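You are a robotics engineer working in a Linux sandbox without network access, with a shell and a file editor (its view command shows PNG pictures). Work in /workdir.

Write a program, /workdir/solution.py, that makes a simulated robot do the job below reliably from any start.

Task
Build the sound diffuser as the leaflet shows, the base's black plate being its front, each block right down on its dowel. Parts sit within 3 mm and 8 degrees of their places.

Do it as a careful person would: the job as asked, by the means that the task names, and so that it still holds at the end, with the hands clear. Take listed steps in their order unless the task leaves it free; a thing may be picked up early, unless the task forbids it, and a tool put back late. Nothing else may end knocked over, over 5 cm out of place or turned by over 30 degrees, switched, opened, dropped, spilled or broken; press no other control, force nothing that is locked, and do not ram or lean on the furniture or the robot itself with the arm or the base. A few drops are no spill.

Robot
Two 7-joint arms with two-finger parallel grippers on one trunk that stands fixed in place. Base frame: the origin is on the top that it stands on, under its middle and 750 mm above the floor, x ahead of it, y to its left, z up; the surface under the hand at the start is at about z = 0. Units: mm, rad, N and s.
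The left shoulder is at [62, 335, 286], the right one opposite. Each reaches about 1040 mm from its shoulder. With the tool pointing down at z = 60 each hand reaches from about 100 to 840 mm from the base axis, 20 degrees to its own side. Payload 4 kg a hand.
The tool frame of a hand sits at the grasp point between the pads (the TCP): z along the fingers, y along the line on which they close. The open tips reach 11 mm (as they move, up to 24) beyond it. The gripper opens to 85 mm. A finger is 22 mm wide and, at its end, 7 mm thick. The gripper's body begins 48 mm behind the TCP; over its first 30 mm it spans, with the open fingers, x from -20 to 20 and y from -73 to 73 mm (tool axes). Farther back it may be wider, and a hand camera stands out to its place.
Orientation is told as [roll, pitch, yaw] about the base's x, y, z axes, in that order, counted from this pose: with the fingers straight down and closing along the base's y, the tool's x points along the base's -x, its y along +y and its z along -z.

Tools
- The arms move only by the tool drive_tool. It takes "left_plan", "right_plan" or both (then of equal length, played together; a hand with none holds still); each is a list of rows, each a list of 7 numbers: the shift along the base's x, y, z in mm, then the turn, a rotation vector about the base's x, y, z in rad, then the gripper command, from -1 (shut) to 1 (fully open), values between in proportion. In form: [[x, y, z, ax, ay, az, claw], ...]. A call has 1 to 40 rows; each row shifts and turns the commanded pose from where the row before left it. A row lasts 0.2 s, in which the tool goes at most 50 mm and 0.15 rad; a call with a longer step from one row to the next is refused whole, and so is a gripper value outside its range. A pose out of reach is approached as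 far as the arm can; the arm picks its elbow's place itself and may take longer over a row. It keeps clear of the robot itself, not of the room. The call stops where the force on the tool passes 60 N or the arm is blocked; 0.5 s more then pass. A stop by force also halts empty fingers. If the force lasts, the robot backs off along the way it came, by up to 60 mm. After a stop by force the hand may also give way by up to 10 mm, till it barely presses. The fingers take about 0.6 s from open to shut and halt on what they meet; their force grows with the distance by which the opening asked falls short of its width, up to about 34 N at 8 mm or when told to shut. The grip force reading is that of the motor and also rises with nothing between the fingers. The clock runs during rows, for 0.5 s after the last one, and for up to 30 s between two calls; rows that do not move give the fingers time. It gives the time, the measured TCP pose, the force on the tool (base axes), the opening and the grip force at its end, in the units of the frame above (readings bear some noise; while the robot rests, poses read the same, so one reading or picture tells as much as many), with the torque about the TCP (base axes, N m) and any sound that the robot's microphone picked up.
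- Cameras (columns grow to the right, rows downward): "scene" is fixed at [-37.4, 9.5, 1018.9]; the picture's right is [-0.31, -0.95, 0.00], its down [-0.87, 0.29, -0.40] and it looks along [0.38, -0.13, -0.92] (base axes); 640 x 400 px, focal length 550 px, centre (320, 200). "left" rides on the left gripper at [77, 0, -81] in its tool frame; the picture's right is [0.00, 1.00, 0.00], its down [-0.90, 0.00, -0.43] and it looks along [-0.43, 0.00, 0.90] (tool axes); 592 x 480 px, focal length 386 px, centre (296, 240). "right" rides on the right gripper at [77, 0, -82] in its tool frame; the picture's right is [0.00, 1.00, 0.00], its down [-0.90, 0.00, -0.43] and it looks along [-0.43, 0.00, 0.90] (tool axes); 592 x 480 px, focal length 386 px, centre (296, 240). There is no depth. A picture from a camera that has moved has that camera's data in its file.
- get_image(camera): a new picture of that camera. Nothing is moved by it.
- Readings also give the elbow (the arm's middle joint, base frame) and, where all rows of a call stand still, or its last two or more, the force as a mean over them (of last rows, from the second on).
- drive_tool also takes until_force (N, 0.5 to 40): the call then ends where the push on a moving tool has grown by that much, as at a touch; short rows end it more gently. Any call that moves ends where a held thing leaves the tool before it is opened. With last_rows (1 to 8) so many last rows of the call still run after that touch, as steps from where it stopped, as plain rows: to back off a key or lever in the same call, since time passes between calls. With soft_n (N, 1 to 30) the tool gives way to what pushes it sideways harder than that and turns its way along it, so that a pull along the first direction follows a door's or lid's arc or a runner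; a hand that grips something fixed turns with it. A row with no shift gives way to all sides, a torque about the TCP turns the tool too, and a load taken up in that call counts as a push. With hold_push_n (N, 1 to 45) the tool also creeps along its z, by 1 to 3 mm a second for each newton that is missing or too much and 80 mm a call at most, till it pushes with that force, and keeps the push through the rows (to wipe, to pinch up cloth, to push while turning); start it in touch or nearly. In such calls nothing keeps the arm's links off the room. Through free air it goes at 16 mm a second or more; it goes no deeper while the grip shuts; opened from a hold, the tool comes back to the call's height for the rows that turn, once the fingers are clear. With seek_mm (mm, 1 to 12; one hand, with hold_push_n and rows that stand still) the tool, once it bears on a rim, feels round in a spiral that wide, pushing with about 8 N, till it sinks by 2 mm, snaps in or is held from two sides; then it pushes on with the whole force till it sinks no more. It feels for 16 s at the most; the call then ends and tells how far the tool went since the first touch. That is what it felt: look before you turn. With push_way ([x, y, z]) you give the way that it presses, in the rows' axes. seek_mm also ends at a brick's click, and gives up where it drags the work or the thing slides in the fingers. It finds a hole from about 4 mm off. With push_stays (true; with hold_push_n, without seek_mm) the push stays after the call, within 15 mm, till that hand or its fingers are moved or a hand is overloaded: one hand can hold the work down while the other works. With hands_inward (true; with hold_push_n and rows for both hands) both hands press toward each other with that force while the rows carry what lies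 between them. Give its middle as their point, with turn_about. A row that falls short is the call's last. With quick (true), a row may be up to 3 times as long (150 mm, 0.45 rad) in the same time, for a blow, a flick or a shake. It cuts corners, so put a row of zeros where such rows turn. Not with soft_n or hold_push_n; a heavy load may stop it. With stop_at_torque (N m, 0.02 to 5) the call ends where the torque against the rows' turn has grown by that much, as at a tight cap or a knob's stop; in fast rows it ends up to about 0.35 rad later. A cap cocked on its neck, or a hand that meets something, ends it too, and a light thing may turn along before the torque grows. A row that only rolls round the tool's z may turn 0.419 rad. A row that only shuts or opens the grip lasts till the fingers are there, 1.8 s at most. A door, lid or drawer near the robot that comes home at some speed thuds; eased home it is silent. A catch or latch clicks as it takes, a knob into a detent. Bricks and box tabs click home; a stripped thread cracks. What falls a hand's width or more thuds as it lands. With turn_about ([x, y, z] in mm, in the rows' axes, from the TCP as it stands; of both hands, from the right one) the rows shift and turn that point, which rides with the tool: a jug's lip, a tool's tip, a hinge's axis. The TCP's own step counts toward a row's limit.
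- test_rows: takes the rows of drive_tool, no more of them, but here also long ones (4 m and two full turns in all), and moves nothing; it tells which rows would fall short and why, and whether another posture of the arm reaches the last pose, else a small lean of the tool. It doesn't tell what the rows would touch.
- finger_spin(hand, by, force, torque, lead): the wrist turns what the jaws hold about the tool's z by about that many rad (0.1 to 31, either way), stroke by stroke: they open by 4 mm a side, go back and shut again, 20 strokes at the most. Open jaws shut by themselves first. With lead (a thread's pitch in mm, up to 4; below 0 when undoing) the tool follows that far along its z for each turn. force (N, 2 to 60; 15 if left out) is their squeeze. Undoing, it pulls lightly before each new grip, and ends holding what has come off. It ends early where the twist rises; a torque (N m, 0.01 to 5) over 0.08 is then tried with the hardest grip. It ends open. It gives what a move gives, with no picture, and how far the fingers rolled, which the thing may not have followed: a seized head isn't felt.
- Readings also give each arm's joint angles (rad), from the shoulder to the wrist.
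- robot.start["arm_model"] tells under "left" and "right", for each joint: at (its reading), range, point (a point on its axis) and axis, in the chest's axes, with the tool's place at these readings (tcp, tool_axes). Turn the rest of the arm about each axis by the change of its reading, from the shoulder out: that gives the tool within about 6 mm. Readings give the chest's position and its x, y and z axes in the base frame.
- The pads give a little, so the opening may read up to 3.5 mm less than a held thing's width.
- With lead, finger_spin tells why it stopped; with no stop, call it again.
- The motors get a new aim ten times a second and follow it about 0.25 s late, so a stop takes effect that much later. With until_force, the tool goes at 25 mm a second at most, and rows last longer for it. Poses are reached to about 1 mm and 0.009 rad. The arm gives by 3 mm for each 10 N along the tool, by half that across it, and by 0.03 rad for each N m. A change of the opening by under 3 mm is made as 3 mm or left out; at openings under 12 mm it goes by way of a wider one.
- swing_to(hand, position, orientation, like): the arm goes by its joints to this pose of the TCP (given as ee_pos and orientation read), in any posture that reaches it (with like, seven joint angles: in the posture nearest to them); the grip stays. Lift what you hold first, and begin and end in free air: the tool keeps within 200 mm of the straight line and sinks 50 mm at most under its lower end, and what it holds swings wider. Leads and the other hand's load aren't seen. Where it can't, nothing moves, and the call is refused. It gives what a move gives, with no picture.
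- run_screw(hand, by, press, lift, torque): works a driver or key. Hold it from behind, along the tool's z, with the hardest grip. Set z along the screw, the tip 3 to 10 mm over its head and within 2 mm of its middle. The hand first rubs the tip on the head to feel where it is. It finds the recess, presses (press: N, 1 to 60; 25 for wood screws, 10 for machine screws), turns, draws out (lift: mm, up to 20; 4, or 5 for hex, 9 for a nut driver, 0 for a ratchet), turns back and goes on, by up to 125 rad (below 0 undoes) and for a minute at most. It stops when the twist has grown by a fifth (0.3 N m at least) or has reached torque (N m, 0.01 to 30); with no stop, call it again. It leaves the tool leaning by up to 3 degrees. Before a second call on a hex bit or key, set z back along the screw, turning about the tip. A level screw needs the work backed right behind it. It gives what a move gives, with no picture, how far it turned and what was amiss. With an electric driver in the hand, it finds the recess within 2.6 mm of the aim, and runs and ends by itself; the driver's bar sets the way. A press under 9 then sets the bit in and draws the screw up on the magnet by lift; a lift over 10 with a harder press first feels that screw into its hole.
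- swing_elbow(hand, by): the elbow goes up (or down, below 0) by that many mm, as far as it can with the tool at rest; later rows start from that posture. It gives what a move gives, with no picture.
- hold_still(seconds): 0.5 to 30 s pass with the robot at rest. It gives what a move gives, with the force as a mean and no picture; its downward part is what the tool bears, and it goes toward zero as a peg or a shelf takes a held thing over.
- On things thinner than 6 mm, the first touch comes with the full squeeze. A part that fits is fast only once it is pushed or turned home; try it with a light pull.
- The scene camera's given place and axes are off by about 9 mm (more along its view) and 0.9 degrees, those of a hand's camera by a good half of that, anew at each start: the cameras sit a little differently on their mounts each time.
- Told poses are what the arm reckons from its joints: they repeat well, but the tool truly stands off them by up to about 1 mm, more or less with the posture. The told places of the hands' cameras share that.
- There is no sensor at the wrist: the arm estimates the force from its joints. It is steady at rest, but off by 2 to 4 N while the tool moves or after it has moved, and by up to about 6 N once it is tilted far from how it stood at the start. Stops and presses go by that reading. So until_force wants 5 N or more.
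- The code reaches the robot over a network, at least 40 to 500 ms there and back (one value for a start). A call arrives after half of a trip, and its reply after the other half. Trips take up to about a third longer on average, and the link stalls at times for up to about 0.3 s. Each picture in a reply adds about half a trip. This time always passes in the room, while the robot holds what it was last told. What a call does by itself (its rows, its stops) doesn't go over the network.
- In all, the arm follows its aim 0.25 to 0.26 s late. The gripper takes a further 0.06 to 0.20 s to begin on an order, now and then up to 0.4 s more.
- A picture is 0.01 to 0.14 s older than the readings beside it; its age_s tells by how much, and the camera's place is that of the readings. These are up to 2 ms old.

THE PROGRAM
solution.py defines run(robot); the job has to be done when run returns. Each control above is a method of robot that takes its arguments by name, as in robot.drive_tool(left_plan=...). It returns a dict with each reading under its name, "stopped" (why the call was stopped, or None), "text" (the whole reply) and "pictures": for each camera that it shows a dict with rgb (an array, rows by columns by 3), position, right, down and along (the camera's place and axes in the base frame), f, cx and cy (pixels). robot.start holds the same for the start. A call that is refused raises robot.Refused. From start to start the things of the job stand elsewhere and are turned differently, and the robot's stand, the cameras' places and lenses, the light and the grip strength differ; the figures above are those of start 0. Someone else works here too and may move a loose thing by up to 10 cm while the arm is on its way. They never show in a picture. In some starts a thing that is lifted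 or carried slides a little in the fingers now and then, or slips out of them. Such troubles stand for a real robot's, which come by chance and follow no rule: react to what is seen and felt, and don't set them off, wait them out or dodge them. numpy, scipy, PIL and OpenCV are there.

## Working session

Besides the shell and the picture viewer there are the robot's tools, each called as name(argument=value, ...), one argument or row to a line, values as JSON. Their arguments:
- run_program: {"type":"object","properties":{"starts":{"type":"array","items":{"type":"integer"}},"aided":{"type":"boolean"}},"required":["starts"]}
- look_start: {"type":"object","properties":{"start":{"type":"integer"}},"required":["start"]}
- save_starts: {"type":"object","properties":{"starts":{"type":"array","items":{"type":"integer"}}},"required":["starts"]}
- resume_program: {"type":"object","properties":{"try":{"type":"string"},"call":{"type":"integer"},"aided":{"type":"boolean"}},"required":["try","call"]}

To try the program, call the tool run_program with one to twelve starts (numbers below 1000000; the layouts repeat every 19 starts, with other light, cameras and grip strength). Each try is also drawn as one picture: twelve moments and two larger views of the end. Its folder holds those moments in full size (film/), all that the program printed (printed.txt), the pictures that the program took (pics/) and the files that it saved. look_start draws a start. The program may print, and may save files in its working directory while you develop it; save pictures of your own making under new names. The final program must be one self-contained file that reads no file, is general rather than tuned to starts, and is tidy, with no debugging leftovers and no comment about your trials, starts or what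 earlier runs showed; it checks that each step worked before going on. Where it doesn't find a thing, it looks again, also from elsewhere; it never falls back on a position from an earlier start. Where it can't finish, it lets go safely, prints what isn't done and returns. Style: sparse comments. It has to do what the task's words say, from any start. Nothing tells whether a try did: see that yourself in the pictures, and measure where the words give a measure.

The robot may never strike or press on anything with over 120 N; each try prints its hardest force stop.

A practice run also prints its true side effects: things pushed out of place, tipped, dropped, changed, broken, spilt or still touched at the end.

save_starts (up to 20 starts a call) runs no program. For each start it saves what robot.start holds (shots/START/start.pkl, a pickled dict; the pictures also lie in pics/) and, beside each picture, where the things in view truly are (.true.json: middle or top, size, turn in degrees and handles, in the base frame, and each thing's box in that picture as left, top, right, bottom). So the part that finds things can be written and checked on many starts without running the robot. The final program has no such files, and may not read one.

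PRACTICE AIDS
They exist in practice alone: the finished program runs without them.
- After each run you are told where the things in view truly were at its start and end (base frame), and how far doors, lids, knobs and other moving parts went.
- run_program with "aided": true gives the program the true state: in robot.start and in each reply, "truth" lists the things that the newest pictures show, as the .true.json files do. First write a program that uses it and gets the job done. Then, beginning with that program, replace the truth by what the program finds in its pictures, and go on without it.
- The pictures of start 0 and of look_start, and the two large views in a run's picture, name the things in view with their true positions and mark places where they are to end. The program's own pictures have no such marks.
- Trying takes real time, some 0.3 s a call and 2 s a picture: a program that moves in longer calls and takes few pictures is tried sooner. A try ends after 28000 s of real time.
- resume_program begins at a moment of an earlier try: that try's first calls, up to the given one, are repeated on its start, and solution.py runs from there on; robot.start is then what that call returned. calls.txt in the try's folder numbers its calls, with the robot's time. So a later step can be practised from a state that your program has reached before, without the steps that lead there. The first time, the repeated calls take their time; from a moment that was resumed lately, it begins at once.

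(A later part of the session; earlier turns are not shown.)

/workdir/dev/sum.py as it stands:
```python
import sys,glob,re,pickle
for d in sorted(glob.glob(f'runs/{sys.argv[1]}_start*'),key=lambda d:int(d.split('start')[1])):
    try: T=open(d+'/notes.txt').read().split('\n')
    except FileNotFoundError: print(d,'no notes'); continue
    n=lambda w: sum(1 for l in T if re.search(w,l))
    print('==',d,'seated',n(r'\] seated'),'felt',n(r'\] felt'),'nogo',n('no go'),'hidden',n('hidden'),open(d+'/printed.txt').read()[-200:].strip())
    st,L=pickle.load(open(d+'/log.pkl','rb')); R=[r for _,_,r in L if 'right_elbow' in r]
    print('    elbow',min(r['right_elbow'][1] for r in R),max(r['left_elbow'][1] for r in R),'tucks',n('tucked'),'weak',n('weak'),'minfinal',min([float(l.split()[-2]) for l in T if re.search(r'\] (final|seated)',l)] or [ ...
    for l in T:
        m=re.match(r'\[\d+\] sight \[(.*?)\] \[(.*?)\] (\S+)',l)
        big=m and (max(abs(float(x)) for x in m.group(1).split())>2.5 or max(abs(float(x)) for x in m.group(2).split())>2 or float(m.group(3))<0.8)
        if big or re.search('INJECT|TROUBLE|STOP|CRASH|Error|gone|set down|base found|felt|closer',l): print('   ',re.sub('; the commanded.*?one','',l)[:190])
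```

run_program(
  starts=[0,1,2,3,4,6,8,9],
  aided=true,
)

```text
start 0: the program ran to its end; ended at 805 s after 438 calls; force stops 0; side effects: none; picture: runs/016_start0/film.png
truly, at the start (base frame, mm): diffuser base middle [290.0, -121.0, 21.0], turned -83.0 degrees; yellow block middle [239.0, 245.0, 32.0], turned -88.0 degrees; blue block middle [381.0, 245.0, 56.0], turned -90.0 degrees; white block middle [233.0, -282.0, 20.0], turned -96.0 degrees; red block middle [310.0, 245.0, 44.0], turned -87.0 degrees; white block middle [239.0, 173.0, 20.0], turned -89.0 degrees; red block middle [304.0, -287.0, 44.0], turned -95.0 degrees; blue block middle [375.0, -292.0, 56.0], turned -97.0 degrees; yellow block middle [228.0, -354.0, 32.0], turned -92.0 degrees; blue block middle [381.0, 173.0, 56.0], turned -90.0 degrees; yellow block middle [299.0, -359.0, 32.0], turned -96.0 degrees; red block middle [310.0, 173.0, 44.0], turned -87.0 degrees; white block middle [370.0, -364.0, 20.0], turned -93.0 degrees; purple lead middle [334.0, -541.0, 4.0]; white lead middle [335.0, -481.0, 4.0]; orange lead middle [334.0, -601.0, 4.0]
truly, at the end (base frame, mm): diffuser base middle [290.0, -121.0, 21.0], turned -83.0 degrees; yellow block middle [328.0, -96.0, 56.0], turned -83.0 degrees; blue block middle [293.0, -140.0, 80.0], turned -174.0 degrees; white block middle [284.0, -61.0, 44.0], turned -84.0 degrees; red block middle [258.0, -185.0, 68.0], turned -84.0 degrees; white block middle [254.0, -145.0, 44.0], turned -83.0 degrees; red block middle [333.0, -136.0, 68.0], turned -173.0 degrees; blue block middle [248.0, -105.0, 80.0], turned -83.0 degrees; yellow block middle [244.0, -65.0, 56.0], turned -84.0 degrees; blue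 block middle [324.0, -56.0, 80.0], turned -174.0 degrees; yellow block middle [298.0, -180.0, 56.0], turned 7.0 degrees; red block middle [289.0, -101.0, 68.0], turned -83.0 degrees; white block middle [338.0, -175.0, 44.0], turned 7.0 degrees; white lead middle [335.0, -481.0, 4.0]; yellow lead middle [334.0, 449.0, 4.0]; purple lead middle [334.0, -541.0, 4.0]

start 1: the program ran to its end; ended at 631 s after 395 calls; force stops 0; side effects: none; picture: runs/016_start1/film.png
truly, at the start (base frame, mm): diffuser base middle [287.0, -110.0, 21.0], turned -99.0 degrees; yellow block middle [239.0, 245.0, 32.0], turned -88.0 degrees; blue block middle [381.0, 245.0, 56.0], turned -90.0 degrees; white block middle [241.0, -281.0, 20.0], turned -92.0 degrees; red block middle [310.0, 245.0, 44.0], turned -87.0 degrees; white block middle [239.0, 173.0, 20.0], turned -89.0 degrees; red block middle [312.0, -282.0, 44.0], turned -91.0 degrees; blue block middle [383.0, -282.0, 56.0], turned -93.0 degrees; yellow block middle [241.0, -353.0, 32.0], turned -88.0 degrees; blue block middle [381.0, 173.0, 56.0], turned -90.0 degrees; yellow block middle [312.0, -354.0, 32.0], turned -92.0 degrees; red block middle [310.0, 173.0, 44.0], turned -87.0 degrees; white block middle [383.0, -354.0, 20.0], turned -89.0 degrees; white lead middle [335.0, -481.0, 4.0]; purple lead middle [334.0, -541.0, 4.0]; leaflet middle [595.0, -55.0, 133.0], turned -89.0 degrees
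truly, at the end (base frame, mm): diffuser base middle [287.0, -110.0, 21.0], turned -99.0 degrees; yellow block middle [331.0, -97.0, 56.0], turned -100.0 degrees; blue block middle [285.0, -130.0, 80.0], turned 171.0 degrees; white block middle [297.0, -51.0, 44.0], turned -99.0 degrees; red block middle [239.0, -164.0, 68.0], turned -99.0 degrees; white block middle [245.0, -124.0, 44.0], turned -100.0 degrees; red block middle [324.0, -137.0, 68.0], turned 171.0 degrees; blue block middle [252.0, -84.0, 80.0], turned -99.0 degrees; yellow block middle [258.0, -45.0, 56.0], turned -9.0 degrees; blue block middle [337.0, -58.0, 80.0], turned -100.0 degrees; yellow block middle [279.0, -170.0, 56.0], turned -9.0 degrees; red block middle [291.0, -90.0, 68.0], turned -99.0 degrees; white block middle [318.0, -176.0, 44.0], turned -9.0 degrees; white lead middle [335.0, -481.0, 4.0]; yellow lead middle [334.0, 449.0, 4.0]; purple lead middle [334.0, -541.0, 4.0]

start 2: the program ran to its end; ended at 591 s after 419 calls; force stops 0; side effects: none; picture: runs/016_start2/film.png
truly, at the start (base frame, mm): diffuser base middle [280.0, -115.0, 21.0], turned -90.0 degrees; yellow block middle [239.0, 245.0, 32.0], turned -88.0 degrees; blue block middle [381.0, 245.0, 56.0], turned -90.0 degrees; white block middle [234.0, -295.0, 20.0], turned -87.0 degrees; red block middle [310.0, 245.0, 44.0], turned -87.0 degrees; white block middle [239.0, 173.0, 20.0], turned -89.0 degrees; red block middle [305.0, -289.0, 44.0], turned -86.0 degrees; blue block middle [376.0, -282.0, 56.0], turned -88.0 degrees; yellow block middle [241.0, -367.0, 32.0], turned -83.0 degrees; blue block middle [381.0, 173.0, 56.0], turned -90.0 degrees; yellow block middle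 [312.0, -360.0, 32.0], turned -87.0 degrees; red block middle [310.0, 173.0, 44.0], turned -87.0 degrees; white block middle [382.0, -354.0, 20.0], turned -84.0 degrees; leaflet middle [569.0, -88.0, 133.0], turned -95.0 degrees; purple lead middle [334.0, -541.0, 4.0]; orange lead middle [334.0, -601.0, 4.0]
truly, at the end (base frame, mm): diffuser base middle [280.0, -115.0, 21.0], turned -90.0 degrees; yellow block middle [321.0, -95.0, 56.0], turned -90.0 degrees; blue block middle [241.0, -95.0, 80.0], turned -90.0 degrees; white block middle [241.0, -135.0, 44.0], turned -180.0 degrees; red block middle [241.0, -175.0, 68.0], turned -90.0 degrees; white block middle [281.0, -55.0, 44.0], turned -90.0 degrees; red block middle [321.0, -135.0, 68.0], turned -180.0 degrees; blue block middle [281.0, -135.0, 80.0], turned -90.0 degrees; yellow block middle [241.0, -55.0, 56.0], turned 0.0 degrees; blue block middle [320.0, -55.0, 80.0], turned 177.0 degrees; yellow block middle [281.0, -175.0, 56.0], turned 0.0 degrees; red block middle [281.0, -95.0, 68.0], turned -90.0 degrees; white block middle [321.0, -175.0, 44.0], turned 0.0 degrees; white lead middle [335.0, -481.0, 4.0]; yellow lead middle [334.0, 449.0, 4.0]; purple lead middle [334.0, -541.0, 4.0]

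start 3: the program ran to its end; ended at 783 s after 506 calls; force stops 0; side effects: none; picture: runs/016_start3/film.png
truly, at the start (base frame, mm): diffuser base middle [199.0, -65.0, 21.0], turned -85.0 degrees; yellow block middle [189.0, 295.0, 32.0], turned -88.0 degrees; blue block middle [331.0, 295.0, 56.0], turned -90.0 degrees; white block middle [189.0, -247.0, 20.0], turned -84.0 degrees; red block middle [260.0, 295.0, 44.0], turned -87.0 degrees; white block middle [189.0, 223.0, 20.0], turned -89.0 degrees; red block middle [259.0, -237.0, 44.0], turned -83.0 degrees; blue block middle [329.0, -227.0, 56.0], turned -85.0 degrees; yellow block middle [199.0, -319.0, 32.0], turned -80.0 degrees; blue block middle [331.0, 223.0, 56.0], turned -90.0 degrees; yellow block middle [269.0, -309.0, 32.0], turned -84.0 degrees; red block middle [260.0, 223.0, 44.0], turned -87.0 degrees; white block middle [339.0, -298.0, 20.0], turned -81.0 degrees; leaflet middle [537.0, -34.0, 133.0], turned -87.0 degrees; white lead middle [285.0, -431.0, 4.0]; purple lead middle [284.0, -491.0, 4.0]
truly, at the end (base frame, mm): diffuser base middle [199.0, -65.0, 21.0], turned -85.0 degrees; yellow block middle [155.0, -8.0, 56.0], turned -85.0 degrees; blue block middle [159.0, -49.0, 80.0], turned -176.0 degrees; white block middle [195.0, -5.0, 44.0], turned -175.0 degrees; red block middle [165.0, -128.0, 68.0], turned 95.0 degrees; white block middle [245.0, -121.0, 44.0], turned -85.0 degrees; red block middle [198.0, -45.0, 68.0], turned -85.0 degrees; blue block middle [234.0, -1.0, 80.0], turned -86.0 degrees; yellow block middle [205.0, -125.0, 56.0], turned -85.0 degrees; blue block middle [201.0, -85.0, 80.0], turned -175.0 degrees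; yellow block middle [238.0, -42.0, 56.0], turned -85.0 degrees; red block middle [242.0, -81.0, 68.0], turned 5.0 degrees; white block middle [162.0, -89.0, 44.0], turned -85.0 degrees; yellow lead middle [284.0, 499.0, 4.0]; purple lead middle [284.0, -491.0, 4.0]; blue lead middle [284.0, 439.0, 4.0]

start 4: the program ran to its end; ended at 866 s after 504 calls; force stops 0; side effects: none; picture: runs/016_start4/film.png
truly, at the start (base frame, mm): diffuser base middle [267.0, -118.0, 21.0], turned -92.0 degrees; yellow block middle [239.0, 245.0, 32.0], turned -88.0 degrees; blue block middle [381.0, 245.0, 56.0], turned -90.0 degrees; white block middle [202.0, -295.0, 20.0], turned -85.0 degrees; red block middle [310.0, 245.0, 44.0], turned -87.0 degrees; white block middle [239.0, 173.0, 20.0], turned -89.0 degrees; red block middle [272.0, -286.0, 44.0], turned -84.0 degrees; blue block middle [343.0, -277.0, 56.0], turned -86.0 degrees; yellow block middle [211.0, -366.0, 32.0], turned -81.0 degrees; blue block middle [381.0, 173.0, 56.0], turned -90.0 degrees; yellow block middle [281.0, -358.0, 32.0], turned -85.0 degrees; red block middle [310.0, 173.0, 44.0], turned -87.0 degrees; white block middle [352.0, -349.0, 20.0], turned -82.0 degrees; leaflet middle [583.0, -84.0, 133.0], turned -99.0 degrees; purple lead middle [334.0, -541.0, 4.0]; white lead middle [335.0, -481.0, 4.0]
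truly, at the end (base frame, mm): diffuser base middle [267.0, -118.0, 21.0], turned -92.0 degrees; yellow block middle [266.0, -177.0, 56.0], turned -92.0 degrees; blue block middle [229.0, -96.0, 80.0], turned -93.0 degrees; white block middle [227.0, -137.0, 44.0], turned 178.0 degrees; red block middle [269.0, -98.0, 68.0], turned -92.0 degrees; white block middle [270.0, -58.0, 44.0], turned -92.0 degrees; red block middle [226.0, -176.0, 68.0], turned -92.0 degrees; blue block middle [309.0, -59.0, 80.0], turned -2.0 degrees; yellow block middle [309.0, -99.0, 56.0], turned -95.0 degrees; blue block middle [267.0, -138.0, 80.0], turned -92.0 degrees; yellow block middle [230.0, -56.0, 56.0], turned -2.0 degrees; red block middle [307.0, -139.0, 68.0], turned -1.0 degrees; white block middle [306.0, -179.0, 44.0], turned -1.0 degrees; white lead middle [335.0, -481.0, 4.0]; purple lead middle [334.0, -541.0, 4.0]; white plug middle [242.0, -501.0, 7.0], turned -90.0 degrees

start 6: the program ran to its end; ended at 741 s after 457 calls; force stops 0; side effects: none; picture: runs/016_start6/film.png
truly, at the start (base frame, mm): diffuser base middle [282.0, -113.0, 21.0], turned -98.0 degrees; yellow block middle [239.0, 245.0, 32.0], turned -88.0 degrees; blue block middle [381.0, 245.0, 56.0], turned -90.0 degrees; white block middle [246.0, -291.0, 20.0], turned -90.0 degrees; red block middle [310.0, 245.0, 44.0], turned -87.0 degrees; white block middle [239.0, 173.0, 20.0], turned -89.0 degrees; red block middle [317.0, -289.0, 44.0], turned -89.0 degrees; blue block middle [388.0, -286.0, 56.0], turned -91.0 degrees; yellow block middle [249.0, -363.0, 32.0], turned -86.0 degrees; blue block middle [381.0, 173.0, 56.0], turned -90.0 degrees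; yellow block middle [320.0, -361.0, 32.0], turned -90.0 degrees; red block middle [310.0, 173.0, 44.0], turned -87.0 degrees; white block middle [391.0, -358.0, 20.0], turned -87.0 degrees; leaflet middle [597.0, -92.0, 133.0], turned -95.0 degrees; purple lead middle [334.0, -541.0, 4.0]; orange lead middle [334.0, -601.0, 4.0]
truly, at the end (base frame, mm): diffuser base middle [282.0, -113.0, 21.0], turned -98.0 degrees; yellow block middle [252.0, -48.0, 56.0], turned -99.0 degrees; blue block middle [280.0, -133.0, 80.0], turned 172.0 degrees; white block middle [292.0, -54.0, 44.0], turned -98.0 degrees; red block middle [285.0, -94.0, 68.0], turned -99.0 degrees; white block middle [240.0, -127.0, 44.0], turned -99.0 degrees; red block middle [234.0, -167.0, 68.0], turned 171.0 degrees; blue block middle [246.0, -88.0, 80.0], turned -99.0 degrees; yellow block middle [274.0, -173.0, 56.0], turned -8.0 degrees; blue block middle [331.0, -60.0, 80.0], turned -99.0 degrees; yellow block middle [325.0, -99.0, 56.0], turned -9.0 degrees; red block middle [319.0, -139.0, 68.0], turned -9.0 degrees; white block middle [314.0, -179.0, 44.0], turned -8.0 degrees; white lead middle [335.0, -481.0, 4.0]; yellow lead middle [334.0, 449.0, 4.0]; purple lead middle [334.0, -541.0, 4.0]

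start 8: the program ran to its end; ended at 874 s after 552 calls; force stops 0; side effects: none; picture: runs/016_start8/film.png
truly, at the start (base frame, mm): diffuser base middle [266.0, -114.0, 21.0], turned -102.0 degrees; yellow block middle [209.0, 242.0, 32.0], turned -88.0 degrees; blue block middle [351.0, 241.0, 56.0], turned -90.0 degrees; white block middle [239.0, -285.0, 20.0], turned -92.0 degrees; red block middle [280.0, 242.0, 44.0], turned -87.0 degrees; white block middle [208.0, 170.0, 20.0], turned -89.0 degrees; red block middle [310.0, -285.0, 44.0], turned -91.0 degrees; blue block middle [381.0, -285.0, 56.0], turned -93.0 degrees; yellow block middle [239.0, -357.0, 32.0], turned -88.0 degrees; blue block middle [350.0, 169.0, 56.0], turned -90.0 degrees; yellow block middle [310.0, -357.0, 32.0], turned -92.0 degrees; red block middle [279.0, 170.0, 44.0], turned -87.0 degrees; white block middle [381.0, -357.0, 20.0], turned -89.0 degrees; leaflet middle [593.0, -64.0, 133.0], turned -85.0 degrees; white lead middle [335.0, -481.0, 4.0]; purple lead middle [334.0, -541.0, 4.0]
truly, at the end (base frame, mm): diffuser base middle [266.0, -114.0, 21.0], turned -102.0 degrees; yellow block middle [310.0, -103.0, 56.0], turned -102.0 degrees; blue block middle [319.0, -64.0, 80.0], turned -103.0 degrees; white block middle [279.0, -56.0, 44.0], turned -102.0 degrees; red block middle [216.0, -165.0, 68.0], turned -101.0 degrees; white block middle [224.0, -126.0, 44.0], turned -102.0 degrees; red block middle [303.0, -142.0, 68.0], turned 168.0 degrees; blue block middle [232.0, -87.0, 80.0], turned -102.0 degrees; yellow block middle [240.0, -48.0, 56.0], turned 78.0 degrees; blue block middle [263.0, -134.0, 80.0], turned -102.0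 degrees; yellow block middle [255.0, -173.0, 56.0], turned -12.0 degrees; red block middle [272.0, -95.0, 68.0], turned -102.0 degrees; white block middle [294.0, -182.0, 44.0], turned -12.0 degrees; white lead middle [335.0, -481.0, 4.0]; yellow lead middle [334.0, 449.0, 4.0]; purple lead middle [334.0, -541.0, 4.0]

start 9: the program ran to its end; ended at 667 s after 503 calls; force stops 0; side effects: none; picture: runs/016_start9/film.png
truly, at the start (base frame, mm): diffuser base middle [269.0, -112.0, 21.0], turned -92.0 degrees; yellow block middle [232.0, 244.0, 32.0], turned -90.0 degrees; blue block middle [374.0, 240.0, 56.0], turned -92.0 degrees; white block middle [223.0, -286.0, 20.0], turned -92.0 degrees; red block middle [303.0, 242.0, 44.0], turned -89.0 degrees; white block middle [230.0, 172.0, 20.0], turned -91.0 degrees; red block middle [294.0, -286.0, 44.0], turned -91.0 degrees; blue block middle [365.0, -285.0, 56.0], turned -93.0 degrees; yellow block middle [224.0, -358.0, 32.0], turned -88.0 degrees; blue block middle [372.0, 168.0, 56.0], turned -92.0 degrees; yellow block middle [295.0, -358.0, 32.0], turned -92.0 degrees; red block middle [301.0, 170.0, 44.0], turned -89.0 degrees; white block middle [366.0, -357.0, 20.0], turned -89.0 degrees; leaflet middle [591.0, -80.0, 133.0], turned -88.0 degrees; purple lead middle [334.0, -541.0, 4.0]; orange lead middle [334.0, -601.0, 4.0]
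truly, at the end (base frame, mm): diffuser base middle [269.0, -112.0, 21.0], turned -92.0 degrees; yellow block middle [268.0, -172.0, 56.0], turned -92.0 degrees; blue block middle [269.0, -132.0, 80.0], turned 178.0 degrees; white block middle [229.0, -131.0, 44.0], turned 178.0 degrees; red block middle [228.0, -170.0, 68.0], turned -91.0 degrees; white block middle [308.0, -174.0, 44.0], turned -91.0 degrees; red block middle [309.0, -133.0, 68.0], turned -1.0 degrees; blue block middle [231.0, -91.0, 80.0], turned -92.0 degrees; yellow block middle [310.0, -94.0, 56.0], turned -91.0 degrees; blue block middle [312.0, -53.0, 80.0], turned -91.0 degrees; yellow block middle [232.0, -51.0, 56.0], turned -2.0 degrees; red block middle [271.0, -92.0, 68.0], turned -91.0 degrees; white block middle [271.0, -52.0, 44.0], turned -1.0 degrees; white lead middle [335.0, -481.0, 4.0]; yellow lead middle [334.0, 449.0, 4.0]; purple lead middle [334.0, -541.0, 4.0]
```

```bash
cd /workdir && ls runs/016_start0 && python3 dev/sum.py 016 | grep -v closer | cut -c1-170
```

```text
calls.txt
film
film.png
log.pkl
notes.txt
pics
printed.txt
solution.py
== runs/016_start0 seated 12 felt 0 nogo 0 hidden 3 
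    elbow -444.1 372.0 tucks 6 weak 0 minfinal 0.93
    [61] INJECT 1 6 17 [360.30 -304.90 155.90]
    [63] TROUBLE the right arm stopped: it fell short
    [66] sight [ 0.44 -0.58 12.11] [ 0.07 -0.75  0.03] 1.00 <white [357.9  65.2  28.7] yaw 135.3 lean 0.7 err [-0.1  1.2  0.7] 0.3 t0>
    [68] set down [0.  0.  0.5]
    [179] TROUBLE a block was not where it had been
    [261] INJECT 10 3 4 [309.80 246.00 180.50]
    [262] TROUBLE a block slipped out of the fingers
    [301] INJECT 11 4 4 [322.90 248.60 215.20]
    [302] TROUBLE a block slipped out of the fingers
== runs/016_start1 seated 12 felt 0 nogo 0 hidden 2 
    elbow -365.1 363.0 tucks 6 weak 0 minfinal 0.94
    [76] INJECT 2 1 4 [239.50 172.10 73.90]
    [77] TROUBLE a block slipped out of the fingers
    [107] INJECT 3 1 4 [241.90 -281.90 76.60]
    [108] TROUBLE a block slipped out of the fingers
    [203] INJECT 8 4 4 [239.60 -352.40 189.20]
    [204] TROUBLE a block slipped out of the fingers
== runs/016_start2 seated 11 felt 0 nogo 0 hidden 1 
    elbow -378.0 359.2 tucks 10 weak 0 minfinal 0.94
    [119] INJECT 4 1 9 [241.40 -365.80 144.30]
    [120] TROUBLE a block slipped out of the fingers
    [260] INJECT 11 9 12 [336.70 3.00 217.20]
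    [261] TROUBLE a block slipped out of the fingers
    [297] INJECT 12 4 13 [321.60 -54.30 185.00]
    [298] TROUBLE a block slipped out of the fingers
== runs/016_start3 seated 12 felt 0 nogo 0 hidden 2 
    elbow -404.9 460.0 tucks 9 weak 0 minfinal 0.88
    [58] STOP drive_tool stopped in row 4 (right hand): the held thing left the tool [[189.30 221.80 178.20]] 
    [58] TROUBLE a block slipped out of the fingers
    [94] sight [ 0.27  0.22 10.68] [-0.07 -1.39  0.13] 0.97 <white [ 246.  -122.6  147.2] yaw -175.2 lean 1.2 err [0.  0.4 1.2] -0.2 t1>
    [158] sight [-0.35 -0.04  4.38] [ 0.07 -0.5   0.03] 0.90 <yellow [238.8 -41.5  57. ] yaw -175.1 lean 0.8 err [0.8 0.5 1. ] -0.1 t0>
    [164] TROUBLE a block was not where it had been
    [196] INJECT 6 2 4 [192.40 -267.80 120.80]
    [197] TROUBLE a block slipped out of the fingers
    [252] sight [-0.42  0.71  4.99] [-0.03 -0.69 -0.01] 0.95 <yellow [153.6 -11.2 164.2] yaw 5.0 lean 0.7 err [-0.4 -1.2  1.2] 0.0 t1>
    [285] INJECT 10 2 4 [259.90 293.80 145.30]
    [286] TROUBLE a block slipped out of the fingers
    [348] INJECT 13 3 4 [331.60 222.60 203.70]
    [349] TROUBLE a block slipped out of the fingers
    [418] STOP drive_tool stopped in row 4 (left hand): the held thing left the tool [[331.50 294.50 249.80]] 
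    [418] TROUBLE a block slipped out of the fingers
== runs/016_start4 seated 11 felt 0 nogo 0 hidden 4 
    elbow -416.1 363.8 tucks 15 weak 0 minfinal 0.76
    [97] INJECT 3 2 4 [201.40 -294.60 109.50]
    [98] TROUBLE a block slipped out of the fingers
    [150] INJECT 5 8 9 [308.30 -97.10 144.80]
    [151] TROUBLE a block slipped out of the fingers
    [338] INJECT 13 4 4 [381.60 245.50 241.50]
    [339] TROUBLE a block slipped out of the fingers
    [415] TROUBLE a block was not seen on its dowel
== runs/016_start6 seated 12 felt 0 nogo 2 hidden 2 
    elbow -375.1 492.8 tucks 5 weak 0 minfinal 0.92
    [136] INJECT 5 2 4 [238.80 244.50 121.30]
    [137] TROUBLE a block slipped out of the fingers
    [198] INJECT 8 2 11 [316.20 -261.00 166.60]
    [199] TROUBLE a block slipped out of the fingers
    [270] INJECT 10 2 4 [310.10 245.30 145.00]
    [271] TROUBLE a block slipped out of the fingers
    [327] set down [ 0.    0.   -0.16]
    [340] set down [0.   0.   1.02]
== runs/016_start8 seated 12 felt 0 nogo 0 hidden 1 
    elbow -391.9 354.1 tucks 10 weak 0 minfinal 0.95
    [160] TROUBLE a block was not where it had been
    [206] INJECT 7 4 4 [309.40 -284.90 214.40]
    [207] TROUBLE a block slipped out of the fingers
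    [278] sight [0.41 0.73 5.04] [ 0.2   0.88 -0.05] 0.98 <red [ 216.5 -167.3  176.7] yaw 168.2 lean 0.9 err [ 0.5 -1.3  0.7] -0.8 t1>
    [295] INJECT 11 5 6 [324.50 -25.90 215.50]
    [296] TROUBLE a block slipped out of the fingers
    [346] INJECT 12 1 11 [374.40 -265.10 216.50]
    [347] TROUBLE a block slipped out of the fingers
    [409] set down [0.   0.   0.36]
    [436] STOP drive_tool stopped in row 4 (right hand): the held thing left the tool [[379.20 -379.50 153.60]] 
    [436] TROUBLE a block slipped out of the fingers
    [475] set down [0.   0.   0.52]
    [488] set down [ 0.    0.   -0.18]
    [500] sight [0.2  0.15 3.62] [-0.07 -0.7  -0.  ] 0.97 <blue [232.7 -86.8 191.9] yaw -11.9 lean 0.9 err [-0.3  0.2 -0.1] 0.1 t1>
== runs/016_start9 seated 12 felt 2 nogo 0 hidden 2 
    elbow -396.0 362.9 tucks 8 weak 0 minfinal 0.92
    [81] INJECT 1 2 15 [365.70 -359.90 158.30]
    [82] TROUBLE a block slipped out of the fingers
    [152] INJECT 4 2 4 [224.10 -286.30 110.60]
    [153] TROUBLE a block slipped out of the fingers
    [166] TROUBLE the fingers met something
    [282] STOP drive_tool stopped in row 3 (right hand): it sank and bears again, or is held from two sides [[272.60 -92.40 100.90]] 
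    [284] felt (1, 1) True 0.12 [-0.8 -0.7  5.2]
    [298] sight [-0.83  0.14  6.8 ] [-0.21  0.08 -0.06] 0.96 <red [ 227.3 -172.4  173.9] yaw 88.8 lean 0.3 err [-0.7 -0.4 -1.1] -0.2 t0>
    [335] INJECT 13 4 4 [365.10 -285.70 251.40]
    [336] TROUBLE a block slipped out of the fingers
    [354] base found <wood [ 236.2 -131.3   13.7] yaw 88.1 lean 0.0 err [-32.8 -20.1  -3.3] 0.1 t0>
    [362] STOP drive_tool stopped in row 4 (left hand): the held thing left the tool [[374.70 239.30 250.90]] 
    [362] TROUBLE a block slipped out of the fingers
    [413] base found <wood [ 269.5 -114.2    4.7] yaw -1.7 lean 0.6 err [ -0.4  -2.2 -12.3] 0.3 t0>
    [451] STOP drive_tool stopped in row 3 (right hand): it sank and bears again, or is held from two sides [[230.20 -90.30 123.60]] 
    [453] felt (2, 1) True 0.51 [ 1.  -1.6  1.7]
```

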